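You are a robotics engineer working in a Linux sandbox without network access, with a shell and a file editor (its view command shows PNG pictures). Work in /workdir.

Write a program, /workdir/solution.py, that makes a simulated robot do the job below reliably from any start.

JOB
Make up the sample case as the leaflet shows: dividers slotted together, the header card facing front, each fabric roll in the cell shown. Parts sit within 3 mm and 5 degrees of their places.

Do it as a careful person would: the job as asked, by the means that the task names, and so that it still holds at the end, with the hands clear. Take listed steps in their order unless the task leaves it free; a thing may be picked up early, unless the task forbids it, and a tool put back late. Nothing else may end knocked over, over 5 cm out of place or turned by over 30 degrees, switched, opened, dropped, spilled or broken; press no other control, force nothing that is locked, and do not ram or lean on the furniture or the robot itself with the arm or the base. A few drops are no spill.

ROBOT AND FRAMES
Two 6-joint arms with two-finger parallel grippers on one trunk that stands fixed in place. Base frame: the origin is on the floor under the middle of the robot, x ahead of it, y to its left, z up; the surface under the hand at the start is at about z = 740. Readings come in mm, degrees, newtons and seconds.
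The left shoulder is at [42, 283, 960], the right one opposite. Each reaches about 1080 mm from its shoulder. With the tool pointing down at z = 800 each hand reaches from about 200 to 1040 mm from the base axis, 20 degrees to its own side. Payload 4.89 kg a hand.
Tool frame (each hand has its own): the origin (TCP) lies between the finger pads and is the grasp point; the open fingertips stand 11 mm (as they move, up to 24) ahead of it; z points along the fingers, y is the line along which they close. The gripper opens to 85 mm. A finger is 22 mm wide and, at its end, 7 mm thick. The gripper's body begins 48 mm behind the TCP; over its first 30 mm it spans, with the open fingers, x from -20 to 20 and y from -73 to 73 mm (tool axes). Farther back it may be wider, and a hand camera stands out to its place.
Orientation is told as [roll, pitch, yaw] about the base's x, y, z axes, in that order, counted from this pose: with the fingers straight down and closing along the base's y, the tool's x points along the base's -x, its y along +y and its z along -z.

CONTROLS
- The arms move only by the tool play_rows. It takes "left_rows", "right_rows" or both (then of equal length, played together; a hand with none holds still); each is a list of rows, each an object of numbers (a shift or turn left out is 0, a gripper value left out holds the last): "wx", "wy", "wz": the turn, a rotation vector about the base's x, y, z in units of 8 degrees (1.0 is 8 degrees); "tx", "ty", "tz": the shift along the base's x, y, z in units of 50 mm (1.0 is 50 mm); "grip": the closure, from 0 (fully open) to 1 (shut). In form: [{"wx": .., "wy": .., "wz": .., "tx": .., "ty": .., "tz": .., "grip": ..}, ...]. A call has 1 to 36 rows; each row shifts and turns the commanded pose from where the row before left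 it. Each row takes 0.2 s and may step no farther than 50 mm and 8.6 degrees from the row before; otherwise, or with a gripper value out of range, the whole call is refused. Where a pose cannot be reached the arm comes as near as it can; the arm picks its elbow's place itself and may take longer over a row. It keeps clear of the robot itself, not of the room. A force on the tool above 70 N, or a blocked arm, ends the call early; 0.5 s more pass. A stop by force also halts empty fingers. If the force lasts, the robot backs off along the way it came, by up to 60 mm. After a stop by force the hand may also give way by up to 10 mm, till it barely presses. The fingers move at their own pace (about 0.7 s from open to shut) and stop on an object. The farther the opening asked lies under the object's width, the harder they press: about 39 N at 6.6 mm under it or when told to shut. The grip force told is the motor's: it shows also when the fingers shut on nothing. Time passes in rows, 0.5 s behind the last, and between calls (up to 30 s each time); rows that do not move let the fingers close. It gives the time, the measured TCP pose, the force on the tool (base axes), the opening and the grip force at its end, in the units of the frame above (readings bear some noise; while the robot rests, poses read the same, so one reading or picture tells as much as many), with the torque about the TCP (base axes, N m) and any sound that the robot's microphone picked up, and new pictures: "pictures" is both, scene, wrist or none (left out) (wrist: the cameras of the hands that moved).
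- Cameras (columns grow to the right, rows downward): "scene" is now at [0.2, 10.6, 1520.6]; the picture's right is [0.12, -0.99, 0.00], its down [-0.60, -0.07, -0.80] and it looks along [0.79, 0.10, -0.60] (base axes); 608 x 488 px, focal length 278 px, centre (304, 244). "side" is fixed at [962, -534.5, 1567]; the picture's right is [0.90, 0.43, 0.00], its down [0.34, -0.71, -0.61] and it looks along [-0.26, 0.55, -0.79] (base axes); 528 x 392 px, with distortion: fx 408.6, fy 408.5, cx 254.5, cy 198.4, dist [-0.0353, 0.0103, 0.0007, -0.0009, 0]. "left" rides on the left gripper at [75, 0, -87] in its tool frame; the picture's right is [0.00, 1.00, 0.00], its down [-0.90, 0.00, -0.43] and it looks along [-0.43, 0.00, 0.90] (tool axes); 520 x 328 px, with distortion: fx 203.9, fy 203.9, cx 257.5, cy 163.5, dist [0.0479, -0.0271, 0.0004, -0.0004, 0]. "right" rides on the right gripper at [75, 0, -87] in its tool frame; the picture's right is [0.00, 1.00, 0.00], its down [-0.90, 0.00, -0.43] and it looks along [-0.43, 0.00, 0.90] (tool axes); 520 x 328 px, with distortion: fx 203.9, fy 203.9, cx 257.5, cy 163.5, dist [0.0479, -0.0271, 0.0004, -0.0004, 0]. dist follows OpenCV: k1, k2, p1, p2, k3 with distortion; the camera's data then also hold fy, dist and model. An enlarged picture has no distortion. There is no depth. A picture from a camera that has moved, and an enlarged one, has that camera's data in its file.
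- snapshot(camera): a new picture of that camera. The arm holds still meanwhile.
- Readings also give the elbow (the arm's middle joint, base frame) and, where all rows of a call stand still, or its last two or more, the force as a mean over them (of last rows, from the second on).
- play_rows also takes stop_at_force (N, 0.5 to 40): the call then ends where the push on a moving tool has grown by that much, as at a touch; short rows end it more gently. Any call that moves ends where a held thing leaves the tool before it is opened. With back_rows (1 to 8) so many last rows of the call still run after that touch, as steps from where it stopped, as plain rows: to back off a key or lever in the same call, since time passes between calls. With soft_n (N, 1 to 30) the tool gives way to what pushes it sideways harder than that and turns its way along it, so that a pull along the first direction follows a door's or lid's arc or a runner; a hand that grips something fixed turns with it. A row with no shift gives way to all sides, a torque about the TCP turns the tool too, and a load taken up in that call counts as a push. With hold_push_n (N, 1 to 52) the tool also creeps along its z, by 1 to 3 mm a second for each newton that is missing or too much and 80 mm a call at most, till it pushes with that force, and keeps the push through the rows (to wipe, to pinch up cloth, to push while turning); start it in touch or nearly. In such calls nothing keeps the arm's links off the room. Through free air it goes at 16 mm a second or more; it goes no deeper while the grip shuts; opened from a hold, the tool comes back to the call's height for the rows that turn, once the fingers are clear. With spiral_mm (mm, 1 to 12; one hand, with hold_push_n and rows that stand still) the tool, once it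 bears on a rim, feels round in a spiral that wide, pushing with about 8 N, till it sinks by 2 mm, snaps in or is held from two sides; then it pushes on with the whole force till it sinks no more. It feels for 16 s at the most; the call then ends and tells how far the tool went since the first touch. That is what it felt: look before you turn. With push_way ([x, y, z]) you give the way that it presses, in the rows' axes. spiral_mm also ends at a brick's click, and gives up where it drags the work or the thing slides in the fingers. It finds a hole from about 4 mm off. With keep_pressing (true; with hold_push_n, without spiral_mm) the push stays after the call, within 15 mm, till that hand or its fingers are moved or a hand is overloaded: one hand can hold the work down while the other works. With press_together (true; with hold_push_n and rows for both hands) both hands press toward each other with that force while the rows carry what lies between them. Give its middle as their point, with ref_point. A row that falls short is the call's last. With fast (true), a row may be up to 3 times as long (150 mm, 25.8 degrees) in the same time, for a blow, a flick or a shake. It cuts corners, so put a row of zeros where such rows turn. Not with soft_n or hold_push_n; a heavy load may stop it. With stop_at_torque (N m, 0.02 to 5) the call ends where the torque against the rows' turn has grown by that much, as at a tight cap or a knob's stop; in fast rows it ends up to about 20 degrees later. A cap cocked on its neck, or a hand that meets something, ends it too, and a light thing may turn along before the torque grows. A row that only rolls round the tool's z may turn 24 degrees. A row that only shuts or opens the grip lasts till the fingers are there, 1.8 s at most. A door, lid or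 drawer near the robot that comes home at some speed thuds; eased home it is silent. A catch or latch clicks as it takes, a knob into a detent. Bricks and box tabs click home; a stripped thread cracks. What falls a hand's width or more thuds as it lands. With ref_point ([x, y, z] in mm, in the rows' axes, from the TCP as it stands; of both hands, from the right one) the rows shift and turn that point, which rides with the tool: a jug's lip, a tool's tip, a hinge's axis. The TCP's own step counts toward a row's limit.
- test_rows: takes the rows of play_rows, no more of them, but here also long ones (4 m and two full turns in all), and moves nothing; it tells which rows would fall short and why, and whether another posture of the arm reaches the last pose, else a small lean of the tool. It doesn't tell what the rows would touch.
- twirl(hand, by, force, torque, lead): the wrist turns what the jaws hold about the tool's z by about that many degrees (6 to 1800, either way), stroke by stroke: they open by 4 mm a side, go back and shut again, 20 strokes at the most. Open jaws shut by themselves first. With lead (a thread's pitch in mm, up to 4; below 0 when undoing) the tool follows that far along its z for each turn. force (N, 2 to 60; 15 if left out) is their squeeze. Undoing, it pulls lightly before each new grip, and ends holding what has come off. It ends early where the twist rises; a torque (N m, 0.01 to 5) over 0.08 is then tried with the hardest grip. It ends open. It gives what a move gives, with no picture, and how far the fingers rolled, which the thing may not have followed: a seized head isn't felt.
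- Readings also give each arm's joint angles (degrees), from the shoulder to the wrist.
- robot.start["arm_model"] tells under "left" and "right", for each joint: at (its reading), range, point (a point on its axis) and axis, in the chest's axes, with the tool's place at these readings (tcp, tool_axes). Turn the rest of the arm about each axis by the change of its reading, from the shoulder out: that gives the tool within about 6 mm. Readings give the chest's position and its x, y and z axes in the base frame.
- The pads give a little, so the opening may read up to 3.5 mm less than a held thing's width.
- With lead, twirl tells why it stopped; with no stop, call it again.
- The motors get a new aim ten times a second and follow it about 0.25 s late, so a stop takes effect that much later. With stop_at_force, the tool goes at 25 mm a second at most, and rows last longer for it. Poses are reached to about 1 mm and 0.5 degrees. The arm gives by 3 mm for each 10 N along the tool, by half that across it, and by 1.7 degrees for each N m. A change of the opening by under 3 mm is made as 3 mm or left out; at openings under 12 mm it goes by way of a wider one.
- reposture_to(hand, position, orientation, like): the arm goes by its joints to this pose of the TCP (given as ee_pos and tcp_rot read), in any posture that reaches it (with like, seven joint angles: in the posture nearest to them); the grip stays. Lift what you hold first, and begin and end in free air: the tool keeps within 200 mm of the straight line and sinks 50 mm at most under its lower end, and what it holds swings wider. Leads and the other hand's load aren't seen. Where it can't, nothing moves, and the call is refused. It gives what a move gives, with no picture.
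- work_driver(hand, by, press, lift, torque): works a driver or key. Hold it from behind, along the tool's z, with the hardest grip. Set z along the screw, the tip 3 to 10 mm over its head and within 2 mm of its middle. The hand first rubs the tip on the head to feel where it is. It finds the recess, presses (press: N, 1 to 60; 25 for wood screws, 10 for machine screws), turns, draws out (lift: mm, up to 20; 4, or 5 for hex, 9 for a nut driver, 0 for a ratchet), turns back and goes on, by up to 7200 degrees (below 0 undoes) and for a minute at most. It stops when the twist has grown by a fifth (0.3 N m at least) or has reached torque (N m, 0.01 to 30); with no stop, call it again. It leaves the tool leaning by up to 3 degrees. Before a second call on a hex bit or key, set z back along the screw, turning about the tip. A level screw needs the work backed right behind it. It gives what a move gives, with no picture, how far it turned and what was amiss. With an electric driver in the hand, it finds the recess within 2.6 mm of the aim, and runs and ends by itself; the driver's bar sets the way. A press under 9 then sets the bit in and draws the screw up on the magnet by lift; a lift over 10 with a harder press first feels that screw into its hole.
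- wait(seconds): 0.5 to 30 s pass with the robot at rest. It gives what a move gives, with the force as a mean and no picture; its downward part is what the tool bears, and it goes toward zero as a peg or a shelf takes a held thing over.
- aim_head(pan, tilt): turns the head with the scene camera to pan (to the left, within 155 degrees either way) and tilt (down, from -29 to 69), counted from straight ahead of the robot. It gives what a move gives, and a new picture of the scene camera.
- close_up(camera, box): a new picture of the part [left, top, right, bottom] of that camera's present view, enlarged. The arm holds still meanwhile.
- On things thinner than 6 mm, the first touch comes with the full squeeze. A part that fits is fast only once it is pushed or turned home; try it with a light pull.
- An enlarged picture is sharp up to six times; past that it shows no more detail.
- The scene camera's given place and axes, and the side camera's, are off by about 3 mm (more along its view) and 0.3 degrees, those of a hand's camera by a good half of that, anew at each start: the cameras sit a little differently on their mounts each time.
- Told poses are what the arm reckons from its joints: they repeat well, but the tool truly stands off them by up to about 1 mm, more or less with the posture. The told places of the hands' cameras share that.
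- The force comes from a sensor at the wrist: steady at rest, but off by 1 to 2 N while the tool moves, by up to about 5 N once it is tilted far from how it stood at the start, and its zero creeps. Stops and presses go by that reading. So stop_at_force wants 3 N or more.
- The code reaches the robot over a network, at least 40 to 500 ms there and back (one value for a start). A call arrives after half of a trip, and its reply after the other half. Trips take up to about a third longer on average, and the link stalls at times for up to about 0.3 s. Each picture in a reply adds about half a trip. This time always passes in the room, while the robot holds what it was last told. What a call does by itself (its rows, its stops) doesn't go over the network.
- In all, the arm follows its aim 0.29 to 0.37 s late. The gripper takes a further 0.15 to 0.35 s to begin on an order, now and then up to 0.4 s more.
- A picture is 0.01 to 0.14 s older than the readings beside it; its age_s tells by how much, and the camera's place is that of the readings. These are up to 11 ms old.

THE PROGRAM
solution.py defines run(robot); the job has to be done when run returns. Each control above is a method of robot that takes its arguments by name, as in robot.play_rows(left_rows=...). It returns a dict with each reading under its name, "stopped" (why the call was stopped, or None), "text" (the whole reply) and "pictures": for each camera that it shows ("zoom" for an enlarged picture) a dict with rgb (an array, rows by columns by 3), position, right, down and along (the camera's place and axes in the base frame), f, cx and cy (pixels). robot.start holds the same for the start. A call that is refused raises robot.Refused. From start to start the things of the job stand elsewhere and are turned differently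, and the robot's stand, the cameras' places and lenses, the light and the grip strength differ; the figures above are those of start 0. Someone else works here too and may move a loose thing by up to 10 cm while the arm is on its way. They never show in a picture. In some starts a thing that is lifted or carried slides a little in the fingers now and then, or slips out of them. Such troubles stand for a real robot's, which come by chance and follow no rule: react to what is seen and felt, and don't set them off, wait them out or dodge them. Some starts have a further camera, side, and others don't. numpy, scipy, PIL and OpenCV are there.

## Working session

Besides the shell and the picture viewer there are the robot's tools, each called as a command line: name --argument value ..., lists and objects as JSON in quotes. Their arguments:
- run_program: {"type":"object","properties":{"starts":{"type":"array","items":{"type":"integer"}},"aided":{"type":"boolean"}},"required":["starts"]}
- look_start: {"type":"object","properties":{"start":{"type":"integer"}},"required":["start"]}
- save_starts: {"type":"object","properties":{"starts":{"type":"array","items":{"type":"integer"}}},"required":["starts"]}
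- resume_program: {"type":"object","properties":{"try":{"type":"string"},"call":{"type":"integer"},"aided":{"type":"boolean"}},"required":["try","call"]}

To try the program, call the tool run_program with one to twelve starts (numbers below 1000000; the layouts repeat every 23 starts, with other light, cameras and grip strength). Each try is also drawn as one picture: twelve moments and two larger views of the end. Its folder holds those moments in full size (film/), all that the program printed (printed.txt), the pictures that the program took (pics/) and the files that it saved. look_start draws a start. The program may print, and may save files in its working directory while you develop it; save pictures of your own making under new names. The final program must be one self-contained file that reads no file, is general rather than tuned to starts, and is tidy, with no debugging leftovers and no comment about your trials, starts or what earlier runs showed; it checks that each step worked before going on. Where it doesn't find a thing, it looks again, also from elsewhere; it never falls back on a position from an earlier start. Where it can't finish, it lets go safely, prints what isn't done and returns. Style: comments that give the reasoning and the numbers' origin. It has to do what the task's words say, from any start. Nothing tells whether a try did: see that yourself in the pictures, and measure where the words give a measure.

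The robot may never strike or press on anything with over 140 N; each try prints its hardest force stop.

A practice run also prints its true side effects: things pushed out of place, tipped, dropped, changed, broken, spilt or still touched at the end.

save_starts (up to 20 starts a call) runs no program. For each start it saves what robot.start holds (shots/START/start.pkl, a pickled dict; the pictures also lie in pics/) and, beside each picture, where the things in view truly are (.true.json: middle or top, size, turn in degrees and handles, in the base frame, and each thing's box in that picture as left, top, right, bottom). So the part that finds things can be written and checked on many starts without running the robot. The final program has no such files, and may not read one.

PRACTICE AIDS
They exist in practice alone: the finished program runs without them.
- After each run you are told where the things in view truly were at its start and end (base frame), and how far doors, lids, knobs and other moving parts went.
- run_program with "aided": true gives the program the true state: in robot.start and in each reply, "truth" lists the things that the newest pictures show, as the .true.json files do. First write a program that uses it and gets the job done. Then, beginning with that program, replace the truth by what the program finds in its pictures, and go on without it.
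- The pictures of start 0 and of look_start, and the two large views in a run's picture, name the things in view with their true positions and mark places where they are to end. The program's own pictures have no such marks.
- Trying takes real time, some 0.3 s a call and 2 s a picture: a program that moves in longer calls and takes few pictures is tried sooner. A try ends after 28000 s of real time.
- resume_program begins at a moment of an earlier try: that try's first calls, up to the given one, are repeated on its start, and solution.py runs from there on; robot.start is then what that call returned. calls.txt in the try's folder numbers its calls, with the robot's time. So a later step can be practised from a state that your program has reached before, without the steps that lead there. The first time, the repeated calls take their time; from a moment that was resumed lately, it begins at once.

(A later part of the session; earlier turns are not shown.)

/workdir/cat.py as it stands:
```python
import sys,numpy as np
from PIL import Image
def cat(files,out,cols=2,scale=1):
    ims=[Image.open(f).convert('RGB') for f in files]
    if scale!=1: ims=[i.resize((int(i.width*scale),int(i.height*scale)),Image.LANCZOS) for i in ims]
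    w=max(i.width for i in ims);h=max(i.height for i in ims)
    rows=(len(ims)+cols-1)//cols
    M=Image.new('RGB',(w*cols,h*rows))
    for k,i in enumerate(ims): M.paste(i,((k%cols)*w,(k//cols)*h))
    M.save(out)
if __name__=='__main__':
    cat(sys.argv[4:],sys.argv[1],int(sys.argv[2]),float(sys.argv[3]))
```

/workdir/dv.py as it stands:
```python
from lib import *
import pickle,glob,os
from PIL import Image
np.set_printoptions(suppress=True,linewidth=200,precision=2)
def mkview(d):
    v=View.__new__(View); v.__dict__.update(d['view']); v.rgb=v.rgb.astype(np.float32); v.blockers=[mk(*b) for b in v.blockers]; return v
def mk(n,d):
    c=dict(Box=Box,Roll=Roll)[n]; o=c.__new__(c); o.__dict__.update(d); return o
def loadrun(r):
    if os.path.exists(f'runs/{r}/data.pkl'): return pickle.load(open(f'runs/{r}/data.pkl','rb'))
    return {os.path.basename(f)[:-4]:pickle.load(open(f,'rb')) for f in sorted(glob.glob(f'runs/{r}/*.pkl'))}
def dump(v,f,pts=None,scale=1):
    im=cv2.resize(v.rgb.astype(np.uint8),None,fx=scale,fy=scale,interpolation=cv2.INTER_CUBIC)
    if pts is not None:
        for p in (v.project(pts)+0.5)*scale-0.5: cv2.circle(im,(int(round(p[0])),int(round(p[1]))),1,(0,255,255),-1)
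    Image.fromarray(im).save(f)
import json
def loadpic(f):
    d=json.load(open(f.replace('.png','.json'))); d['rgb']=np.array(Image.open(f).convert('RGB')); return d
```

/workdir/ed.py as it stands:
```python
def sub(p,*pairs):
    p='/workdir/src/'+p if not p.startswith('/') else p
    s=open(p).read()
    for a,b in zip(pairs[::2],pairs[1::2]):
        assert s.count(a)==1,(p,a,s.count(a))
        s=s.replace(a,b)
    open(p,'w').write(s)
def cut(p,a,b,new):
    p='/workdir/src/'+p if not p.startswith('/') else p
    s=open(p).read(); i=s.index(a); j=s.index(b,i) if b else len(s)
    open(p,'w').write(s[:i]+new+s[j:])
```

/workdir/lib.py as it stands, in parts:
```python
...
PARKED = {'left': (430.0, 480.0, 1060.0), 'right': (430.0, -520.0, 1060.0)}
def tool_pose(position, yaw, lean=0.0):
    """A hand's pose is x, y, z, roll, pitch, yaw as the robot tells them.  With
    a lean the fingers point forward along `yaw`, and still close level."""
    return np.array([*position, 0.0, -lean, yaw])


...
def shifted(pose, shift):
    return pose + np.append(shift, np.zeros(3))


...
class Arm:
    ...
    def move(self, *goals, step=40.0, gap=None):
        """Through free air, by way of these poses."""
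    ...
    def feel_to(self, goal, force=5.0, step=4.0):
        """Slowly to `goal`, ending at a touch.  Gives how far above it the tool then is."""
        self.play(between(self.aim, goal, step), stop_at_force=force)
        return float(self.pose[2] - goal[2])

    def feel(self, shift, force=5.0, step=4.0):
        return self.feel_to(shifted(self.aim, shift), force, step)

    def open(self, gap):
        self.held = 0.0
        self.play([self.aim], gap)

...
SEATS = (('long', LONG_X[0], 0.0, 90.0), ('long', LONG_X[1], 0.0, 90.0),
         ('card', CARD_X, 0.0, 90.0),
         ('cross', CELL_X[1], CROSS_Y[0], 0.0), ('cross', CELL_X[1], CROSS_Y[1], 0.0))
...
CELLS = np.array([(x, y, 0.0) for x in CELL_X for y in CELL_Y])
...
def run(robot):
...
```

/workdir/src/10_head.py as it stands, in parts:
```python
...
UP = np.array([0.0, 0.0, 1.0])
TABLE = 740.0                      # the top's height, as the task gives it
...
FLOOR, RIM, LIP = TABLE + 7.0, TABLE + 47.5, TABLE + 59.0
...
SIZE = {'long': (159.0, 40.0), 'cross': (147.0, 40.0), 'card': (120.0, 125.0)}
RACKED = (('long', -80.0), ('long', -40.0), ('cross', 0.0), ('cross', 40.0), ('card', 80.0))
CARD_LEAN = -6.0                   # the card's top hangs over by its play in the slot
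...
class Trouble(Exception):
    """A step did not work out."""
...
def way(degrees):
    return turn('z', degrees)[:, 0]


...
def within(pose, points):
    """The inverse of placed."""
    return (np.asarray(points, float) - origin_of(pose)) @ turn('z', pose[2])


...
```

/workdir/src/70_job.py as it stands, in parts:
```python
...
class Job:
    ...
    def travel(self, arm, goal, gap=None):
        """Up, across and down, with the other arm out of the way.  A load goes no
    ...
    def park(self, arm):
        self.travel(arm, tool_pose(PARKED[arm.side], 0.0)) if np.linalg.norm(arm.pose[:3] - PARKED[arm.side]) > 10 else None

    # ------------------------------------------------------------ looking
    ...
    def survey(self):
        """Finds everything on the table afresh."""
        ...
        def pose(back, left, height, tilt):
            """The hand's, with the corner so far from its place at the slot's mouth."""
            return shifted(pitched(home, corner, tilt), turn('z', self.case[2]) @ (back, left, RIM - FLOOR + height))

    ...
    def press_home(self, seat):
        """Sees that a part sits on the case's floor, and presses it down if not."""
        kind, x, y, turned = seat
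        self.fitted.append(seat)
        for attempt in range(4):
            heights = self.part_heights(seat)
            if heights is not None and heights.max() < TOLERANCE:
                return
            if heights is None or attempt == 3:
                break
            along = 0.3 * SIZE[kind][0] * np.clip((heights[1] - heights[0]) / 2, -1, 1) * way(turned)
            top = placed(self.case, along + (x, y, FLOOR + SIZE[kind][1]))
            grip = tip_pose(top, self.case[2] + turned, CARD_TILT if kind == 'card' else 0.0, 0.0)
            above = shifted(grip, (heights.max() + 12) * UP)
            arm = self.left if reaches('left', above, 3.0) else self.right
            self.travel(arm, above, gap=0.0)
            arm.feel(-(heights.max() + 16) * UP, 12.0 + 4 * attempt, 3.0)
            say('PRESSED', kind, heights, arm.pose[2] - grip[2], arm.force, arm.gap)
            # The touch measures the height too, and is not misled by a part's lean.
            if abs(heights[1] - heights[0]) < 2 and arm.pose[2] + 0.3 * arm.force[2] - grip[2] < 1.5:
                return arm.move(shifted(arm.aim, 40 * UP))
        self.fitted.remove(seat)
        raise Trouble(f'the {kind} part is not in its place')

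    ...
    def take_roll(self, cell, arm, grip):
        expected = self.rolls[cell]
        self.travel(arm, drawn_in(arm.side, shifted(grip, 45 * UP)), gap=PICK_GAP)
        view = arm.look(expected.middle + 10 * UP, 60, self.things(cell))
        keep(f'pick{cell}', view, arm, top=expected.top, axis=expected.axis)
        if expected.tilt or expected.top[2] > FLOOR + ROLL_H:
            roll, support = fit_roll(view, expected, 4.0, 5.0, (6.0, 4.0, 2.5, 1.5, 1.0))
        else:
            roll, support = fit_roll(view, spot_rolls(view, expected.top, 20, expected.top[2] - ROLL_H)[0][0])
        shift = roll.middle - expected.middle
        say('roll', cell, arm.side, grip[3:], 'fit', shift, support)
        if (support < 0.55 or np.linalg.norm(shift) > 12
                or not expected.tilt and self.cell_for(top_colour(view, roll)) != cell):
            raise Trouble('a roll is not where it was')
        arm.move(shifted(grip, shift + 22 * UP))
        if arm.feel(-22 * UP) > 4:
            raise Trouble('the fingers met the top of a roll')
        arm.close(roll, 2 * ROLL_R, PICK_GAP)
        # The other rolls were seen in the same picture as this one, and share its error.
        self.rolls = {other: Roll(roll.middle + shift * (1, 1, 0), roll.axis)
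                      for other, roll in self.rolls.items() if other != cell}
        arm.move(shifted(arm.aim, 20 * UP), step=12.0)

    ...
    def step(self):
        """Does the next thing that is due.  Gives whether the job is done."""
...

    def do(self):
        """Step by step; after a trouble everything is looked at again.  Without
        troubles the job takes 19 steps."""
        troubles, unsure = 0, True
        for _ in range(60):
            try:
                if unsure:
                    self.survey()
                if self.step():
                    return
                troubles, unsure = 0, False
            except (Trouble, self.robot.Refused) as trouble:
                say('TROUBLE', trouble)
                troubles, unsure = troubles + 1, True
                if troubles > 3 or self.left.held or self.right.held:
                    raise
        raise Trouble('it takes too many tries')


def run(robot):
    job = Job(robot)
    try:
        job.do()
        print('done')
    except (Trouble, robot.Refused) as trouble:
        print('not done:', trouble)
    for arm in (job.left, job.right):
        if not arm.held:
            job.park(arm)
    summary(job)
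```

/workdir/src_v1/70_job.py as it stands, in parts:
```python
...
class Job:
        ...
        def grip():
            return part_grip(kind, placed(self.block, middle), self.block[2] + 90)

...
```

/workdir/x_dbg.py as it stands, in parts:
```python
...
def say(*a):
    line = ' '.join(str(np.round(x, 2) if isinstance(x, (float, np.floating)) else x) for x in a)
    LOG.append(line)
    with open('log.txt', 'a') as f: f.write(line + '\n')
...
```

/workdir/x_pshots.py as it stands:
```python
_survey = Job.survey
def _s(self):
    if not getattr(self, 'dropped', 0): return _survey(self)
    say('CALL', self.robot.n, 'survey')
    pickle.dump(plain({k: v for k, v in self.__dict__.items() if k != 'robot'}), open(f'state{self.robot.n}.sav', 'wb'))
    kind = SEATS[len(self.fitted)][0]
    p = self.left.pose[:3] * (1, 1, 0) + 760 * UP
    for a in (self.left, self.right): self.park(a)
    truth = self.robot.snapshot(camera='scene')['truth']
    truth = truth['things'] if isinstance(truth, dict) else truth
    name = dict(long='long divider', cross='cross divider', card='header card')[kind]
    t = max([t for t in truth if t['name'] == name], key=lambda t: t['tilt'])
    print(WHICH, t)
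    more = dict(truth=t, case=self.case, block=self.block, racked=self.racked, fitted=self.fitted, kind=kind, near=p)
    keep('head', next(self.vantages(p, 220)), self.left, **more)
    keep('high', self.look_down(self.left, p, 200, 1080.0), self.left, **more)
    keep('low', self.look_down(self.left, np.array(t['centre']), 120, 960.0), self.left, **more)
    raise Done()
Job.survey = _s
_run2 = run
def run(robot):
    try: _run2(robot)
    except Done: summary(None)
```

run_program --starts '[46,47,48,49,50,51,55,56,57,58,60,61]' --aided true

```text
start 46: the program ran to its end; ended at 138 s after 63 calls; force stops 0; side effects: none; picture: runs/022_start46/film.png
truly, at the start (base frame, mm): sample case middle [789.0, -10.0, 769.0], turned -101.0 degrees; long divider middle [647.0, 182.0, 768.0], turned -57.0 degrees; cross divider middle [714.0, 226.0, 768.0], turned -57.0 degrees; long divider middle [680.0, 204.0, 768.0], turned -57.0 degrees; cross divider middle [747.0, 248.0, 768.0], turned -57.0 degrees; header card middle [778.0, 269.0, 810.0], turned -57.0 degrees; fabric roll middle [735.0, -219.0, 775.0], turned -89.0 degrees; fabric roll middle [891.0, -292.0, 775.0], turned -79.0 degrees; fabric roll middle [646.0, -127.0, 775.0], turned -95.0 degrees; fabric roll middle [831.0, -163.0, 775.0], turned -94.0 degrees; fabric roll middle [611.0, -289.0, 775.0], turned -86.0 degrees; fabric roll middle [931.0, -217.0, 775.0], turned -113.0 degrees; fabric roll middle [619.0, -230.0, 775.0], turned -87.0 degrees; fabric roll middle [683.0, -308.0, 775.0], turned 111.0 degrees; fabric roll middle [721.0, -163.0, 775.0], turned -92.0 degrees; slotted block middle [714.0, 226.0, 750.0], turned -57.0 degrees
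truly, at the end (base frame, mm): sample case middle [789.0, -10.0, 769.0], turned -101.0 degrees; long divider middle [807.0, -14.0, 767.0], turned -101.0 degrees; cross divider middle [714.0, 227.0, 768.0], turned -57.0 degrees; long divider middle [701.0, 207.0, 761.0], turned -57.0 degrees; cross divider middle [748.0, 249.0, 768.0], turned -57.0 degrees; header card middle [777.0, 268.0, 810.0], turned -57.0 degrees; fabric roll middle [735.0, -219.0, 775.0], turned -89.0 degrees; fabric roll middle [891.0, -292.0, 775.0], turned -79.0 degrees; fabric roll middle [646.0, -127.0, 775.0], turned -95.0 degrees; fabric roll middle [831.0, -163.0, 775.0], turned -94.0 degrees; fabric roll middle [611.0, -289.0, 775.0], turned -86.0 degrees; fabric roll middle [931.0, -217.0, 775.0], turned -113.0 degrees; fabric roll middle [619.0, -230.0, 775.0], turned -87.0 degrees; fabric roll middle [683.0, -308.0, 775.0], turned 111.0 degrees; fabric roll middle [721.0, -163.0, 775.0], turned -92.0 degrees; slotted block middle [714.0, 227.0, 750.0], turned -57.0 degrees
[1] {'name': 'long divider', 'centre': [701.0, 207.0, 761.0], 'size': [159.0, 3.0, 40.0], 'yaw': -57.0, 'tilt': 90, 'foot_top_z': [760.0, 763.0]}
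DROP left [648.1 181.4 821.8   0.   -0.2 123.2] from [648.5 181.3 796.8] 1.9 stopped in row 3 (left hand): the held thing left the tool; the commanded pose is now the mea
TROUBLE the left hand lost what it held
SABOTAGE 1 -1 [733.3  55.5 871.4  -0.2  -0.1  93.9]
TROUBLE let go

start 47: the program ran to its end; ended at 172 s after 116 calls; force stops 0; side effects: none; picture: runs/022_start47/film.png
truly, at the start (base frame, mm): sample case middle [785.0, 23.0, 769.0], turned -87.0 degrees; long divider middle [791.0, 243.0, 768.0], turned -90.0 degrees; cross divider middle [871.0, 243.0, 768.0], turned -90.0 degrees; long divider middle [831.0, 243.0, 768.0], turned -90.0 degrees; cross divider middle [911.0, 243.0, 768.0], turned -90.0 degrees; header card middle [948.0, 243.0, 810.0], turned -90.0 degrees; fabric roll middle [792.0, -208.0, 775.0], turned -98.0 degrees; fabric roll middle [890.0, -324.0, 775.0], turned -81.0 degrees; fabric roll middle [641.0, -59.0, 775.0], turned -58.0 degrees; fabric roll middle [946.0, -117.0, 775.0], turned 148.0 degrees; fabric roll middle [670.0, -266.0, 775.0], turned -77.0 degrees; fabric roll middle [976.0, -184.0, 775.0], turned -99.0 degrees; fabric roll middle [668.0, -153.0, 775.0], turned -107.0 degrees; fabric roll middle [803.0, -332.0, 775.0], turned -59.0 degrees; fabric roll middle [837.0, -143.0, 775.0], turned -75.0 degrees; slotted block middle [871.0, 243.0, 750.0], turned -90.0 degrees
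truly, at the end (base frame, mm): sample case middle [785.0, 24.0, 769.0], turned -87.0 degrees; long divider middle [804.0, 25.0, 767.0], turned -87.0 degrees; cross divider middle [871.0, 242.0, 768.0], turned -90.0 degrees; long divider middle [757.0, 22.0, 767.0], turned -87.0 degrees; cross divider middle [779.0, 49.0, 767.0], turned -177.0 degrees; header card middle [862.0, 29.0, 809.0], turned -87.0 degrees; fabric roll middle [792.0, -208.0, 775.0], turned -98.0 degrees; fabric roll middle [890.0, -324.0, 775.0], turned -81.0 degrees; fabric roll middle [641.0, -59.0, 775.0], turned -58.0 degrees; fabric roll middle [946.0, -117.0, 775.0], turned 148.0 degrees; fabric roll middle [670.0, -266.0, 775.0], turned -77.0 degrees; fabric roll middle [976.0, -184.0, 775.0], turned -99.0 degrees; fabric roll middle [668.0, -153.0, 775.0], turned -107.0 degrees; fabric roll middle [803.0, -332.0, 775.0], turned -59.0 degrees; fabric roll middle [837.0, -143.0, 775.0], turned -75.0 degrees; slotted block middle [872.0, 243.0, 750.0], turned -90.0 degrees
[4] {'name': 'cross divider', 'centre': [871.0, 242.0, 768.0], 'size': [147.0, 3.0, 40.0], 'yaw': -90.0, 'tilt': 0, 'foot_top_z': [748.0, 788.0]}
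SABOTAGE 4 -2 [845.  181.1 938.4   0.    0.   66.5]
TROUBLE let go

start 48: the program ran to its end; ended at 117 s after 63 calls; force stops 0; side effects: none; picture: runs/022_start48/film.png
truly, at the start (base frame, mm): sample case middle [835.0, 128.0, 769.0], turned 91.0 degrees; long divider middle [762.0, 384.0, 768.0], turned -111.0 degrees; cross divider middle [836.0, 355.0, 768.0], turned -111.0 degrees; long divider middle [799.0, 369.0, 768.0], turned -111.0 degrees; cross divider middle [874.0, 340.0, 768.0], turned -111.0 degrees; header card middle [908.0, 326.0, 810.0], turned -111.0 degrees; fabric roll middle [928.0, -131.0, 775.0], turned -88.0 degrees; fabric roll middle [940.0, -195.0, 775.0], turned -76.0 degrees; fabric roll middle [791.0, -114.0, 775.0], turned -96.0 degrees; fabric roll middle [934.0, -30.0, 775.0], turned -97.0 degrees; fabric roll middle [630.0, -189.0, 775.0], turned -64.0 degrees; fabric roll middle [857.0, -118.0, 775.0], turned 61.0 degrees; fabric roll middle [706.0, -152.0, 775.0], turned -82.0 degrees; fabric roll middle [825.0, -190.0, 775.0], turned -74.0 degrees; fabric roll middle [681.0, -28.0, 775.0], turned -54.0 degrees; slotted block middle [836.0, 355.0, 750.0], turned -111.0 degrees
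truly, at the end (base frame, mm): sample case middle [834.0, 103.0, 769.0], turned -65.0 degrees; long divider middle [851.0, 110.0, 767.0], turned -65.0 degrees; cross divider middle [828.0, 358.0, 768.0], turned -112.0 degrees; long divider middle [806.0, 361.0, 761.0], turned -112.0 degrees; cross divider middle [865.0, 343.0, 768.0], turned -112.0 degrees; header card middle [898.0, 331.0, 810.0], turned -112.0 degrees; fabric roll middle [928.0, -131.0, 775.0], turned -88.0 degrees; fabric roll middle [940.0, -195.0, 775.0], turned -76.0 degrees; fabric roll middle [791.0, -114.0, 775.0], turned -96.0 degrees; fabric roll middle [934.0, -30.0, 775.0], turned -97.0 degrees; fabric roll middle [630.0, -189.0, 775.0], turned -64.0 degrees; fabric roll middle [857.0, -118.0, 775.0], turned 61.0 degrees; fabric roll middle [706.0, -152.0, 775.0], turned -82.0 degrees; fabric roll middle [825.0, -190.0, 775.0], turned -74.0 degrees; fabric roll middle [681.0, -28.0, 775.0], turned -54.0 degrees; slotted block middle [828.0, 358.0, 750.0], turned -112.0 degrees
[1] {'name': 'long divider', 'centre': [806.0, 361.0, 761.0], 'size': [159.0, 3.0, 40.0], 'yaw': -112.0, 'tilt': 90, 'foot_top_z': [760.0, 763.0]}
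SABOTAGE 1 -1 [804.  225.2 871.5   0.1   0.2  91.8]
TROUBLE let go

start 49: the program ran to its end; ended at 59 s after 33 calls; force stops 0; side effects: none; picture: runs/022_start49/film.png
truly, at the start (base frame, mm): sample case middle [852.0, 106.0, 769.0], turned -90.0 degrees; long divider middle [844.0, 379.0, 768.0], turned -123.0 degrees; cross divider middle [911.0, 335.0, 768.0], turned -123.0 degrees; long divider middle [877.0, 357.0, 768.0], turned -123.0 degrees; cross divider middle [944.0, 313.0, 768.0], turned -123.0 degrees; header card middle [975.0, 293.0, 810.0], turned -123.0 degrees; fabric roll middle [811.0, -133.0, 775.0], turned -86.0 degrees; fabric roll middle [883.0, -230.0, 775.0], turned -51.0 degrees; fabric roll middle [622.0, 56.0, 775.0], turned -98.0 degrees; fabric roll middle [896.0, -58.0, 775.0], turned -99.0 degrees; fabric roll middle [648.0, -190.0, 775.0], turned -40.0 degrees; fabric roll middle [988.0, -103.0, 775.0], turned -119.0 degrees; fabric roll middle [723.0, -130.0, 775.0], turned -95.0 degrees; fabric roll middle [812.0, -236.0, 775.0], turned -94.0 degrees; fabric roll middle [821.0, -51.0, 775.0], turned -89.0 degrees; slotted block middle [911.0, 335.0, 750.0], turned -123.0 degrees
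truly, at the end (base frame, mm): sample case middle [852.0, 106.0, 769.0], turned -90.0 degrees; long divider middle [764.0, 396.0, 780.0], turned -123.0 degrees; cross divider middle [815.0, 397.0, 768.0], turned -123.0 degrees; long divider middle [783.0, 418.0, 768.0], turned -123.0 degrees; cross divider middle [849.0, 375.0, 768.0], turned -123.0 degrees; header card middle [878.0, 356.0, 810.0], turned -123.0 degrees; fabric roll middle [811.0, -133.0, 775.0], turned -86.0 degrees; fabric roll middle [883.0, -230.0, 775.0], turned -51.0 degrees; fabric roll middle [622.0, 56.0, 775.0], turned -98.0 degrees; fabric roll middle [896.0, -58.0, 775.0], turned -99.0 degrees; fabric roll middle [648.0, -190.0, 775.0], turned -40.0 degrees; fabric roll middle [988.0, -103.0, 775.0], turned -119.0 degrees; fabric roll middle [723.0, -130.0, 775.0], turned -95.0 degrees; fabric roll middle [812.0, -236.0, 775.0], turned -94.0 degrees; fabric roll middle [821.0, -51.0, 775.0], turned -89.0 degrees; slotted block middle [815.0, 397.0, 750.0], turned -123.0 degrees
[0] {'name': 'long divider', 'centre': [764.0, 396.0, 780.0], 'size': [159.0, 3.0, 40.0], 'yaw': -123.0, 'tilt': 13, 'foot_top_z': [760.0, 800.0]}
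SABOTAGE 0 0 [808.4 265.1 938.9   0.1  -0.1  73. ]
TROUBLE let go

start 50: the program ran to its end; ended at 153 s after 83 calls; force stops 0; side effects: none; picture: runs/022_start50/film.png
truly, at the start (base frame, mm): sample case middle [830.0, -20.0, 769.0], turned -89.0 degrees; long divider middle [773.0, 182.0, 768.0], turned -76.0 degrees; cross divider middle [850.0, 202.0, 768.0], turned -76.0 degrees; long divider middle [811.0, 192.0, 768.0], turned -76.0 degrees; cross divider middle [889.0, 212.0, 768.0], turned -76.0 degrees; header card middle [925.0, 221.0, 810.0], turned -76.0 degrees; fabric roll middle [866.0, -278.0, 775.0], turned -91.0 degrees; fabric roll middle [920.0, -337.0, 775.0], turned -82.0 degrees; fabric roll middle [756.0, -171.0, 775.0], turned 103.0 degrees; fabric roll middle [925.0, -166.0, 775.0], turned -97.0 degrees; fabric roll middle [702.0, -255.0, 775.0], turned 165.0 degrees; fabric roll middle [927.0, -253.0, 775.0], turned -68.0 degrees; fabric roll middle [780.0, -320.0, 775.0], turned -114.0 degrees; fabric roll middle [856.0, -375.0, 775.0], turned -91.0 degrees; fabric roll middle [826.0, -219.0, 775.0], turned -92.0 degrees; slotted block middle [850.0, 202.0, 750.0], turned -76.0 degrees
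truly, at the end (base frame, mm): sample case middle [823.0, -20.0, 769.0], turned -83.0 degrees; long divider middle [842.0, -18.0, 767.0], turned -83.0 degrees; cross divider middle [852.0, 203.0, 768.0], turned -76.0 degrees; long divider middle [795.0, -24.0, 767.0], turned -83.0 degrees; cross divider middle [890.0, 212.0, 768.0], turned -76.0 degrees; header card middle [910.0, 123.0, 789.0], turned -71.0 degrees; fabric roll middle [866.0, -278.0, 775.0], turned -91.0 degrees; fabric roll middle [920.0, -337.0, 775.0], turned -82.0 degrees; fabric roll middle [756.0, -171.0, 775.0], turned 103.0 degrees; fabric roll middle [925.0, -166.0, 775.0], turned -97.0 degrees; fabric roll middle [702.0, -255.0, 775.0], turned 165.0 degrees; fabric roll middle [927.0, -253.0, 775.0], turned -68.0 degrees; fabric roll middle [780.0, -320.0, 775.0], turned -114.0 degrees; fabric roll middle [856.0, -375.0, 775.0], turned -91.0 degrees; fabric roll middle [826.0, -219.0, 775.0], turned -92.0 degrees; slotted block middle [852.0, 203.0, 750.0], turned -76.0 degrees
[2] {'name': 'header card', 'centre': [910.0, 123.0, 789.0], 'size': [120.0, 3.0, 125.0], 'yaw': -71.0, 'tilt': 54, 'foot_top_z': [740.0, 839.0]}
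SABOTAGE 2 1 [906.1  21.3 955.2   0.1  24.8  98.2]
TROUBLE let go

start 51: the program ran to its end; ended at 104 s after 48 calls; force stops 0; side effects: none; picture: runs/022_start51/film.png
truly, at the start (base frame, mm): sample case middle [890.0, 70.0, 769.0], turned -96.0 degrees; long divider middle [697.0, 263.0, 768.0], turned -81.0 degrees; cross divider middle [776.0, 277.0, 768.0], turned -81.0 degrees; long divider middle [736.0, 270.0, 768.0], turned -81.0 degrees; cross divider middle [815.0, 283.0, 768.0], turned -81.0 degrees; header card middle [852.0, 289.0, 810.0], turned -81.0 degrees; fabric roll middle [849.0, -165.0, 775.0], turned -121.0 degrees; fabric roll middle [1019.0, -153.0, 775.0], turned -96.0 degrees; fabric roll middle [676.0, 29.0, 775.0], turned -122.0 degrees; fabric roll middle [946.0, -110.0, 775.0], turned -92.0 degrees; fabric roll middle [690.0, -257.0, 775.0], turned 137.0 degrees; fabric roll middle [917.0, -176.0, 775.0], turned -104.0 degrees; fabric roll middle [763.0, -178.0, 775.0], turned -63.0 degrees; fabric roll middle [928.0, -246.0, 775.0], turned -72.0 degrees; fabric roll middle [788.0, -91.0, 775.0], turned 61.0 degrees; slotted block middle [776.0, 277.0, 750.0], turned -81.0 degrees
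truly, at the end (base frame, mm): sample case middle [876.0, 75.0, 769.0], turned -77.0 degrees; long divider middle [720.0, 239.0, 761.0], turned -81.0 degrees; cross divider middle [776.0, 277.0, 768.0], turned -80.0 degrees; long divider middle [738.0, 270.0, 768.0], turned -80.0 degrees; cross divider middle [815.0, 283.0, 768.0], turned -80.0 degrees; header card middle [851.0, 289.0, 810.0], turned -81.0 degrees; fabric roll middle [849.0, -165.0, 775.0], turned -121.0 degrees; fabric roll middle [1019.0, -153.0, 775.0], turned -96.0 degrees; fabric roll middle [676.0, 29.0, 775.0], turned -122.0 degrees; fabric roll middle [946.0, -110.0, 775.0], turned -92.0 degrees; fabric roll middle [690.0, -257.0, 775.0], turned 137.0 degrees; fabric roll middle [917.0, -176.0, 775.0], turned -104.0 degrees; fabric roll middle [763.0, -178.0, 775.0], turned -63.0 degrees; fabric roll middle [928.0, -246.0, 775.0], turned -72.0 degrees; fabric roll middle [788.0, -91.0, 775.0], turned 61.0 degrees; slotted block middle [776.0, 277.0, 750.0], turned -81.0 degrees
[0] {'name': 'long divider', 'centre': [720.0, 239.0, 761.0], 'size': [159.0, 3.0, 40.0], 'yaw': -81.0, 'tilt': 90, 'foot_top_z': [760.0, 763.0]}
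TROUBLE the case is not where it was
SABOTAGE 0 0 [823.4 138.4 872.7  -0.2  -0.2 101.8]
TROUBLE let go

start 55: the program ran to its end; ended at 131 s after 63 calls; force stops 0; side effects: none; picture: runs/022_start55/film.png
truly, at the start (base frame, mm): sample case middle [832.0, 8.0, 769.0], turned -103.0 degrees; long divider middle [754.0, 269.0, 768.0], turned -121.0 degrees; cross divider middle [822.0, 227.0, 768.0], turned -121.0 degrees; long divider middle [788.0, 248.0, 768.0], turned -121.0 degrees; cross divider middle [857.0, 207.0, 768.0], turned -121.0 degrees; header card middle [888.0, 187.0, 810.0], turned -121.0 degrees; fabric roll middle [865.0, -239.0, 775.0], turned -81.0 degrees; fabric roll middle [937.0, -320.0, 775.0], turned -94.0 degrees; fabric roll middle [747.0, -152.0, 775.0], turned -90.0 degrees; fabric roll middle [914.0, -164.0, 775.0], turned -87.0 degrees; fabric roll middle [663.0, -238.0, 775.0], turned -105.0 degrees; fabric roll middle [931.0, -235.0, 775.0], turned -81.0 degrees; fabric roll middle [688.0, -110.0, 775.0], turned 10.0 degrees; fabric roll middle [751.0, -305.0, 775.0], turned -141.0 degrees; fabric roll middle [842.0, -144.0, 775.0], turned -82.0 degrees; slotted block middle [822.0, 227.0, 750.0], turned -121.0 degrees
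truly, at the end (base frame, mm): sample case middle [823.0, -10.0, 769.0], turned -86.0 degrees; long divider middle [842.0, -8.0, 767.0], turned -87.0 degrees; cross divider middle [816.0, 231.0, 768.0], turned -121.0 degrees; long divider middle [783.0, 244.0, 780.0], turned -120.0 degrees; cross divider middle [850.0, 210.0, 768.0], turned -121.0 degrees; header card middle [879.0, 192.0, 810.0], turned -121.0 degrees; fabric roll middle [865.0, -239.0, 775.0], turned -81.0 degrees; fabric roll middle [937.0, -320.0, 775.0], turned -94.0 degrees; fabric roll middle [747.0, -152.0, 775.0], turned -90.0 degrees; fabric roll middle [914.0, -164.0, 775.0], turned -87.0 degrees; fabric roll middle [663.0, -238.0, 775.0], turned -105.0 degrees; fabric roll middle [931.0, -235.0, 775.0], turned -81.0 degrees; fabric roll middle [688.0, -110.0, 775.0], turned 10.0 degrees; fabric roll middle [751.0, -305.0, 775.0], turned -141.0 degrees; fabric roll middle [842.0, -144.0, 775.0], turned -82.0 degrees; slotted block middle [816.0, 231.0, 750.0], turned -121.0 degrees
[1] {'name': 'long divider', 'centre': [842.0, -8.0, 767.0], 'size': [159.0, 3.0, 40.0], 'yaw': -87.0, 'tilt': 0, 'foot_top_z': [747.0, 787.0]}
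SABOTAGE 1 -1 [790.   92.7 871.8  -0.1  -0.1  78.9]
TROUBLE let go

start 56: the program ran to its end; ended at 112 s after 67 calls; force stops 0; side effects: none; picture: runs/022_start56/film.png
truly, at the start (base frame, mm): sample case middle [821.0, 20.0, 769.0], turned -91.0 degrees; long divider middle [726.0, 236.0, 768.0], turned -89.0 degrees; cross divider middle [806.0, 237.0, 768.0], turned -89.0 degrees; long divider middle [766.0, 237.0, 768.0], turned -89.0 degrees; cross divider middle [846.0, 238.0, 768.0], turned -89.0 degrees; header card middle [884.0, 238.0, 810.0], turned -89.0 degrees; fabric roll middle [857.0, -221.0, 775.0], turned -87.0 degrees; fabric roll middle [932.0, -278.0, 775.0], turned -90.0 degrees; fabric roll middle [667.0, -62.0, 775.0], turned -14.0 degrees; fabric roll middle [985.0, -107.0, 775.0], turned 49.0 degrees; fabric roll middle [693.0, -209.0, 775.0], turned -116.0 degrees; fabric roll middle [1014.0, -178.0, 775.0], turned -121.0 degrees; fabric roll middle [734.0, -114.0, 775.0], turned 111.0 degrees; fabric roll middle [841.0, -332.0, 775.0], turned -108.0 degrees; fabric roll middle [818.0, -139.0, 775.0], turned -66.0 degrees; slotted block middle [806.0, 237.0, 750.0], turned -89.0 degrees
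truly, at the end (base frame, mm): sample case middle [821.0, 20.0, 769.0], turned -91.0 degrees; long divider middle [840.0, 19.0, 767.0], turned -91.0 degrees; cross divider middle [807.0, 237.0, 768.0], turned -89.0 degrees; long divider middle [793.0, 21.0, 767.0], turned -91.0 degrees; cross divider middle [847.0, 238.0, 768.0], turned -89.0 degrees; header card middle [832.0, 205.0, 790.0], turned 180.0 degrees; fabric roll middle [857.0, -221.0, 775.0], turned -87.0 degrees; fabric roll middle [932.0, -278.0, 775.0], turned -90.0 degrees; fabric roll middle [667.0, -62.0, 775.0], turned -14.0 degrees; fabric roll middle [985.0, -107.0, 775.0], turned 49.0 degrees; fabric roll middle [693.0, -209.0, 775.0], turned -116.0 degrees; fabric roll middle [1014.0, -178.0, 775.0], turned -121.0 degrees; fabric roll middle [734.0, -114.0, 775.0], turned 111.0 degrees; fabric roll middle [841.0, -332.0, 775.0], turned -108.0 degrees; fabric roll middle [818.0, -139.0, 775.0], turned -66.0 degrees; slotted block middle [807.0, 237.0, 750.0], turned -89.0 degrees
[2] {'name': 'header card', 'centre': [832.0, 205.0, 790.0], 'size': [120.0, 3.0, 125.0], 'yaw': 180.0, 'tilt': 90, 'foot_top_z': [788.0, 791.0]}
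SABOTAGE 2 2 [898.6  14.4 944.3   0.   24.8  89. ]
TROUBLE let go

start 57: the program ran to its end; ended at 56 s after 32 calls; force stops 0; side effects: none; picture: runs/022_start57/film.png
truly, at the start (base frame, mm): sample case middle [768.0, 19.0, 769.0], turned -97.0 degrees; long divider middle [588.0, 241.0, 768.0], turned -87.0 degrees; cross divider middle [668.0, 245.0, 768.0], turned -87.0 degrees; long divider middle [628.0, 243.0, 768.0], turned -87.0 degrees; cross divider middle [708.0, 247.0, 768.0], turned -87.0 degrees; header card middle [745.0, 249.0, 810.0], turned -87.0 degrees; fabric roll middle [747.0, -197.0, 775.0], turned 164.0 degrees; fabric roll middle [865.0, -306.0, 775.0], turned -117.0 degrees; fabric roll middle [609.0, -120.0, 775.0], turned -109.0 degrees; fabric roll middle [838.0, -138.0, 775.0], turned -88.0 degrees; fabric roll middle [593.0, -285.0, 775.0], turned -100.0 degrees; fabric roll middle [828.0, -208.0, 775.0], turned -94.0 degrees; fabric roll middle [588.0, -207.0, 775.0], turned -102.0 degrees; fabric roll middle [672.0, -300.0, 775.0], turned -99.0 degrees; fabric roll middle [766.0, -127.0, 775.0], turned 31.0 degrees; slotted block middle [668.0, 245.0, 750.0], turned -87.0 degrees
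truly, at the end (base frame, mm): sample case middle [768.0, 19.0, 769.0], turned -97.0 degrees; long divider middle [588.0, 242.0, 768.0], turned -87.0 degrees; cross divider middle [668.0, 245.0, 768.0], turned -87.0 degrees; long divider middle [628.0, 243.0, 768.0], turned -87.0 degrees; cross divider middle [708.0, 247.0, 768.0], turned -87.0 degrees; header card middle [745.0, 249.0, 810.0], turned -87.0 degrees; fabric roll middle [747.0, -197.0, 775.0], turned 164.0 degrees; fabric roll middle [865.0, -306.0, 775.0], turned -117.0 degrees; fabric roll middle [609.0, -120.0, 775.0], turned -109.0 degrees; fabric roll middle [838.0, -138.0, 775.0], turned -88.0 degrees; fabric roll middle [593.0, -285.0, 775.0], turned -100.0 degrees; fabric roll middle [828.0, -208.0, 775.0], turned -94.0 degrees; fabric roll middle [588.0, -207.0, 775.0], turned -102.0 degrees; fabric roll middle [672.0, -300.0, 775.0], turned -99.0 degrees; fabric roll middle [766.0, -127.0, 775.0], turned 31.0 degrees; slotted block middle [668.0, 245.0, 750.0], turned -87.0 degrees
[0] {'name': 'long divider', 'centre': [588.0, 242.0, 768.0], 'size': [159.0, 3.0, 40.0], 'yaw': -87.0, 'tilt': 0, 'foot_top_z': [748.0, 788.0]}
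SABOTAGE 0 -1 [686.2 122.6 872.1  -0.2   0.1  88.2]
TROUBLE let go

start 58: the program ran to its end; ended at 86 s after 42 calls; force stops 0; side effects: none; picture: runs/022_start58/film.png
truly, at the start (base frame, mm): sample case middle [855.0, -25.0, 769.0], turned -95.0 degrees; long divider middle [793.0, 187.0, 768.0], turned -103.0 degrees; cross divider middle [871.0, 170.0, 768.0], turned -103.0 degrees; long divider middle [832.0, 178.0, 768.0], turned -103.0 degrees; cross divider middle [910.0, 161.0, 768.0], turned -103.0 degrees; header card middle [946.0, 153.0, 810.0], turned -103.0 degrees; fabric roll middle [867.0, -258.0, 775.0], turned 93.0 degrees; fabric roll middle [1004.0, -248.0, 775.0], turned -118.0 degrees; fabric roll middle [777.0, -179.0, 775.0], turned -110.0 degrees; fabric roll middle [931.0, -165.0, 775.0], turned -91.0 degrees; fabric roll middle [721.0, -308.0, 775.0], turned -72.0 degrees; fabric roll middle [936.0, -265.0, 775.0], turned -79.0 degrees; fabric roll middle [702.0, -213.0, 775.0], turned 128.0 degrees; fabric roll middle [964.0, -355.0, 775.0], turned -57.0 degrees; fabric roll middle [850.0, -158.0, 775.0], turned -95.0 degrees; slotted block middle [871.0, 170.0, 750.0], turned -103.0 degrees
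truly, at the end (base frame, mm): sample case middle [809.0, -26.0, 769.0], turned -89.0 degrees; long divider middle [765.0, 194.0, 768.0], turned -103.0 degrees; cross divider middle [843.0, 176.0, 768.0], turned -103.0 degrees; long divider middle [804.0, 185.0, 768.0], turned -103.0 degrees; cross divider middle [882.0, 167.0, 768.0], turned -103.0 degrees; header card middle [921.0, 158.0, 810.0], turned -103.0 degrees; fabric roll middle [867.0, -258.0, 775.0], turned 93.0 degrees; fabric roll middle [1004.0, -248.0, 775.0], turned -118.0 degrees; fabric roll middle [777.0, -179.0, 775.0], turned -110.0 degrees; fabric roll middle [931.0, -165.0, 775.0], turned -91.0 degrees; fabric roll middle [721.0, -308.0, 775.0], turned -72.0 degrees; fabric roll middle [936.0, -265.0, 775.0], turned -79.0 degrees; fabric roll middle [702.0, -213.0, 775.0], turned 128.0 degrees; fabric roll middle [964.0, -355.0, 775.0], turned -57.0 degrees; fabric roll middle [850.0, -158.0, 775.0], turned -95.0 degrees; slotted block middle [843.0, 176.0, 750.0], turned -103.0 degrees
[0] {'name': 'long divider', 'centre': [765.0, 194.0, 768.0], 'size': [159.0, 3.0, 40.0], 'yaw': -103.0, 'tilt': 0, 'foot_top_z': [748.0, 788.0]}
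SABOTAGE 0 -2 [790.6  93.6 872.7   0.2  -0.1  82.8]
TROUBLE let go

start 60: the program ran to its end; ended at 96 s after 48 calls; force stops 0; side effects: none; picture: runs/022_start60/film.png
truly, at the start (base frame, mm): sample case middle [874.0, 62.0, 769.0], turned -108.0 degrees; long divider middle [808.0, 276.0, 768.0], turned -97.0 degrees; cross divider middle [887.0, 266.0, 768.0], turned -97.0 degrees; long divider middle [848.0, 271.0, 768.0], turned -97.0 degrees; cross divider middle [927.0, 260.0, 768.0], turned -97.0 degrees; header card middle [964.0, 256.0, 810.0], turned -97.0 degrees; fabric roll middle [859.0, -169.0, 775.0], turned -128.0 degrees; fabric roll middle [826.0, -314.0, 775.0], turned 25.0 degrees; fabric roll middle [722.0, -16.0, 775.0], turned -125.0 degrees; fabric roll middle [974.0, -87.0, 775.0], turned -95.0 degrees; fabric roll middle [672.0, -144.0, 775.0], turned -76.0 degrees; fabric roll middle [950.0, -190.0, 775.0], turned -123.0 degrees; fabric roll middle [773.0, -175.0, 775.0], turned -90.0 degrees; fabric roll middle [748.0, -267.0, 775.0], turned -79.0 degrees; fabric roll middle [790.0, -90.0, 775.0], turned -106.0 degrees
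truly, at the end (base frame, mm): sample case middle [853.0, 62.0, 769.0], turned -84.0 degrees; long divider middle [823.0, 181.0, 799.0], turned -91.0 degrees; cross divider middle [863.0, 269.0, 768.0], turned -97.0 degrees; long divider middle [823.0, 274.0, 768.0], turned -97.0 degrees; cross divider middle [902.0, 263.0, 768.0], turned -97.0 degrees; header card middle [942.0, 258.0, 810.0], turned -97.0 degrees; fabric roll middle [859.0, -169.0, 775.0], turned -128.0 degrees; fabric roll middle [826.0, -314.0, 775.0], turned 25.0 degrees; fabric roll middle [722.0, -16.0, 775.0], turned -125.0 degrees; fabric roll middle [974.0, -87.0, 775.0], turned -95.0 degrees; fabric roll middle [672.0, -144.0, 775.0], turned -76.0 degrees; fabric roll middle [950.0, -190.0, 775.0], turned -123.0 degrees; fabric roll middle [773.0, -175.0, 775.0], turned -90.0 degrees; fabric roll middle [748.0, -267.0, 775.0], turned -79.0 degrees; fabric roll middle [790.0, -90.0, 775.0], turned -106.0 degrees; slotted block middle [862.0, 269.0, 750.0], turned -97.0 degrees
[0] {'name': 'long divider', 'centre': [823.0, 181.0, 799.0], 'size': [159.0, 3.0, 40.0], 'yaw': -91.0, 'tilt': 14, 'foot_top_z': [759.0, 838.0]}
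TROUBLE the case has been moved
SABOTAGE 0 3 [871.1  48.4 862.   -0.1   0.   95.7]
TROUBLE let go

start 61: the program ran to its end; ended at 151 s after 97 calls; force stops 0; side effects: none; picture: runs/022_start61/film.png
truly, at the start (base frame, mm): sample case middle [795.0, 113.0, 769.0], turned -92.0 degrees; long divider middle [716.0, 313.0, 768.0], turned -87.0 degrees; cross divider middle [796.0, 317.0, 768.0], turned -87.0 degrees; long divider middle [756.0, 315.0, 768.0], turned -87.0 degrees; cross divider middle [836.0, 319.0, 768.0], turned -87.0 degrees; header card middle [873.0, 320.0, 810.0], turned -87.0 degrees; fabric roll middle [766.0, -127.0, 775.0], turned -61.0 degrees; fabric roll middle [857.0, -193.0, 775.0], turned -101.0 degrees; fabric roll middle [674.0, -53.0, 775.0], turned -106.0 degrees; fabric roll middle [837.0, -20.0, 775.0], turned -158.0 degrees; fabric roll middle [584.0, -73.0, 775.0], turned -111.0 degrees; fabric roll middle [834.0, -83.0, 775.0], turned 4.0 degrees; fabric roll middle [557.0, 4.0, 775.0], turned -92.0 degrees; fabric roll middle [652.0, -178.0, 775.0], turned -62.0 degrees; fabric roll middle [757.0, -15.0, 775.0], turned -97.0 degrees; slotted block middle [796.0, 317.0, 750.0], turned -87.0 degrees
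truly, at the end (base frame, mm): sample case middle [795.0, 113.0, 769.0], turned -92.0 degrees; long divider middle [814.0, 113.0, 767.0], turned -91.0 degrees; cross divider middle [796.0, 317.0, 768.0], turned -87.0 degrees; long divider middle [767.0, 113.0, 767.0], turned -91.0 degrees; cross divider middle [830.0, 300.0, 780.0], turned -96.0 degrees; header card middle [872.0, 112.0, 809.0], turned -91.0 degrees; fabric roll middle [766.0, -127.0, 775.0], turned -61.0 degrees; fabric roll middle [857.0, -193.0, 775.0], turned -101.0 degrees; fabric roll middle [674.0, -53.0, 775.0], turned -106.0 degrees; fabric roll middle [837.0, -20.0, 775.0], turned -158.0 degrees; fabric roll middle [584.0, -73.0, 775.0], turned -111.0 degrees; fabric roll middle [834.0, -83.0, 775.0], turned 4.0 degrees; fabric roll middle [557.0, 4.0, 775.0], turned -92.0 degrees; fabric roll middle [652.0, -178.0, 775.0], turned -62.0 degrees; fabric roll middle [757.0, -15.0, 775.0], turned -97.0 degrees; slotted block middle [796.0, 317.0, 750.0], turned -87.0 degrees
[3] {'name': 'cross divider', 'centre': [796.0, 317.0, 768.0], 'size': [147.0, 3.0, 40.0], 'yaw': -87.0, 'tilt': 0, 'foot_top_z': [748.0, 788.0]}
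SABOTAGE 3 0 [814.  247.3 871.3  -0.1  -0.3  53.6]
TROUBLE let go
```

```bash
cd /workdir; python3 - <<'E'
from dv import *
fs=[]
for s in (46,48,49,51,55,60,61,50,56):
    D=loadrun(f'022_start{s}')
    v=mkview(D['high']); dump(v,f'v/i{s}.png'); fs.append(f'v/i{s}.png')
import subprocess; subprocess.run(['python3','cat.py','v/a.png','3','1.0']+fs)
E
```

```text
(no output)
```

View /workdir/v/a.png

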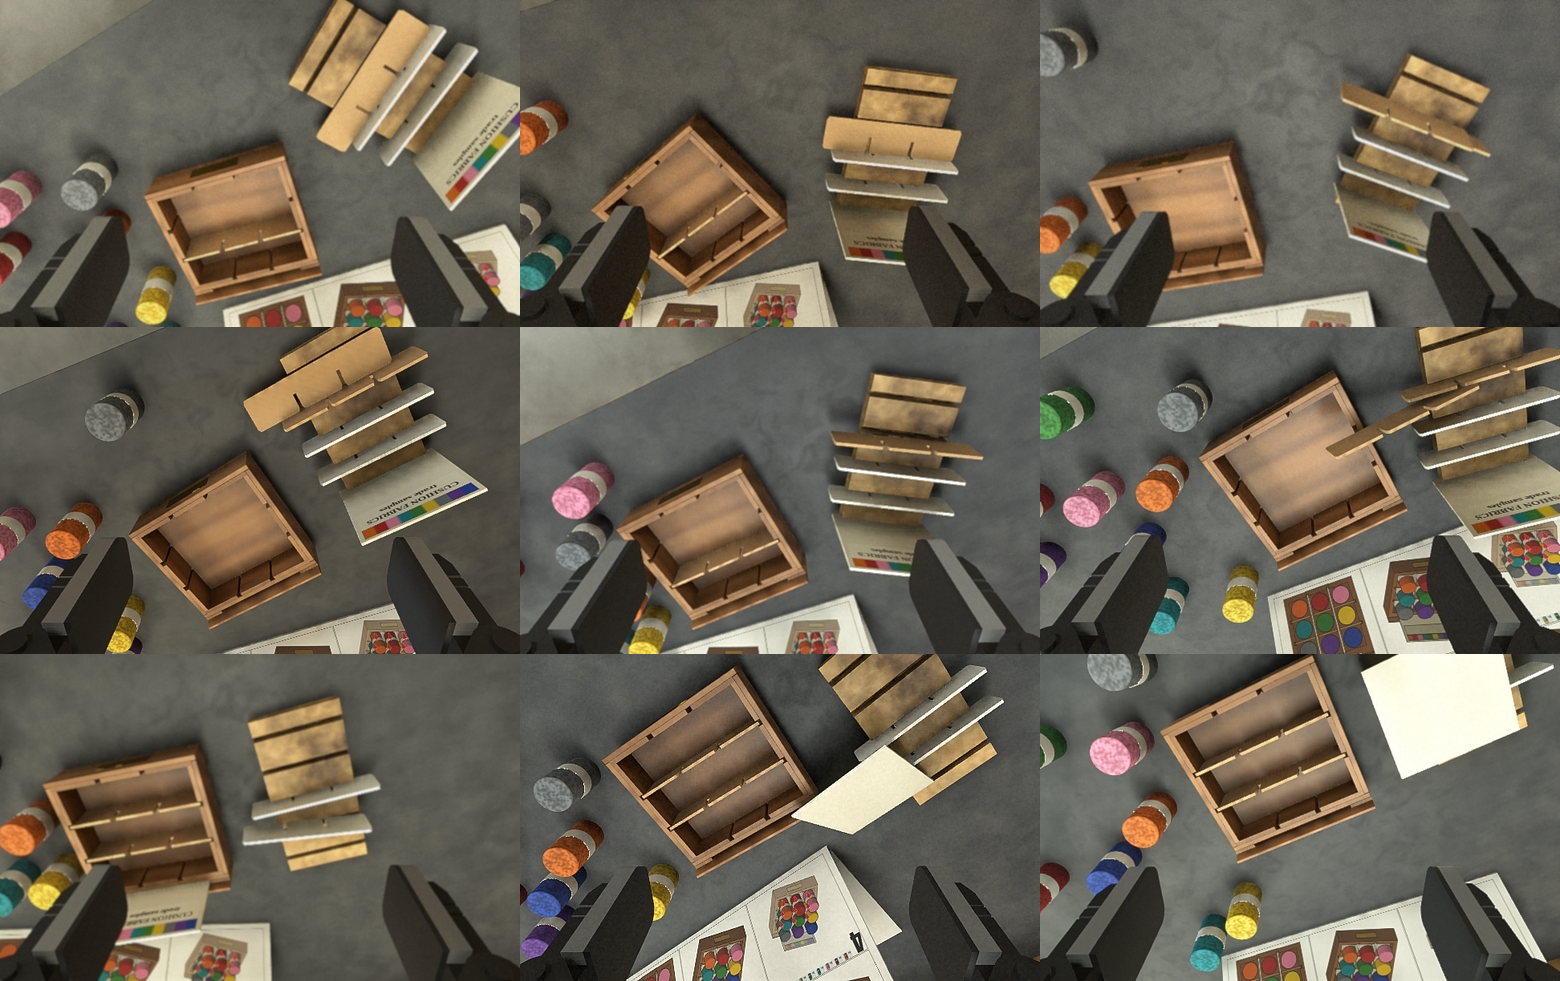

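```bash
cd /workdir
python3 - <<'E'
from ed import *
sub('70_job.py','''        self.travel(arm, tool_pose(PARKED[arm.side], 0.0)) if np.linalg.norm(arm.pose[:3] - PARKED[arm.side]) > 10 else None
''','''        if np.linalg.norm(arm.pose[:3] - PARKED[arm.side]) > 10:
            self.travel(arm, tool_pose(PARKED[arm.side], 0.0))

    def let_go(self, arm):
        """Sets a load that can't be put in its place down on what is under it."""
        if arm.held:
            arm.feel((TABLE - arm.aim[2]) * UP)
            arm.open(arm.gap + 16)
''','''arm.pose[2] + 0.3 * arm.force[2] - grip[2] < 1.5:''','''arm.pose[2] - grip[2] < 1.0:''',
'''        arm.move(shifted(grip, shift + 22 * UP))
        if arm.feel(-22 * UP) > 4:
''','''        # Round a fallen roll the hand may have little room, so it feels all of its way.
        arm.move(shifted(grip, shift + (45 if expected.tilt else 22) * UP))
        if arm.feel_to(shifted(grip, shift)) > 4:
''')
cut('70_job.py','    def do(self):',None,'''    def do(self):
        """Step by step; after a trouble everything is looked at again.  Without
        troubles the job takes 19 steps."""
        troubles, unsure = 0, True
        for _ in range(60):
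            try:
                if unsure:
                    self.let_go(self.left)
                    self.let_go(self.right)
                    self.survey()
                if self.step():
                    return
                troubles, unsure = 0, False
            except (Trouble, self.robot.Refused) as trouble:
                say('TROUBLE', trouble)
                troubles, unsure = troubles + 1, True
                if troubles > 3:
                    raise
        raise Trouble('it takes too many tries')

    def undone(self):
        parts = [PART_NAMES[seat[0]] for seat in SEATS if seat not in self.fitted]
        cells = [f'row {cell // 3 + 1} column {cell % 3 + 1}' for cell in range(len(CELLS)) if cell not in self.filled]
        return ', '.join(parts + [f'the roll for {cell}' for cell in cells]) or 'the last check'


def run(robot):
    job = Job(robot)
    try:
        job.do()
        print('The case is made up.')
    except (Trouble, robot.Refused) as trouble:
        print(f'Stopped, as {trouble}.  Not done: {job.undone()}.')
    for arm in (job.left, job.right):
        try:
            job.let_go(arm)
            job.park(arm)
        except (Trouble, robot.Refused) as trouble:
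            print(f'The {arm.side} hand is not parked, as {trouble}.')
    summary(job)
''')
sub('10_head.py',"""RACKED = (""","""PART_NAMES = {'long': 'a long divider', 'cross': 'a cross divider', 'card': 'the header card'}
RACKED = (""")
E
cat > x_check.py <<'E'

_summary = summary
def summary(job):
    _summary(job)
    r = job.robot.snapshot(camera='scene')
    if 'truth' not in r: return
    T = r['truth']; T = T['things'] if isinstance(T, dict) else T
    c = next(t for t in T if t['name'] == 'sample case'); pose = (*c['centre'][:2], c['yaw'] + 90)
    ids, worst = [], {}
    for t in T:
        p = within(pose, t['centre'])
        if t['name'] == 'fabric roll':
            d = np.linalg.norm(CELLS + 782 * UP - p, axis=1); ids.append(int(d.argmin())); e = d.min()
        elif t['name'] in ('long divider', 'cross divider', 'header card'):
            e = min(np.linalg.norm(np.array([s[1], s[2], FLOOR + SIZE[s[0]][1] / 2]) - p) for s in SEATS)
        else: continue
        worst[t['name'][:5]] = max(worst.get(t['name'][:5], (0, 0)), (round(float(e), 1), t['tilt']))
    print('CHECK', ''.join(map(str, ids)), worst)
    say('CHECK', ''.join(map(str, ids)), worst)
E
./build.sh x_dbg.py x_check.py
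```

```text
(no output)
```

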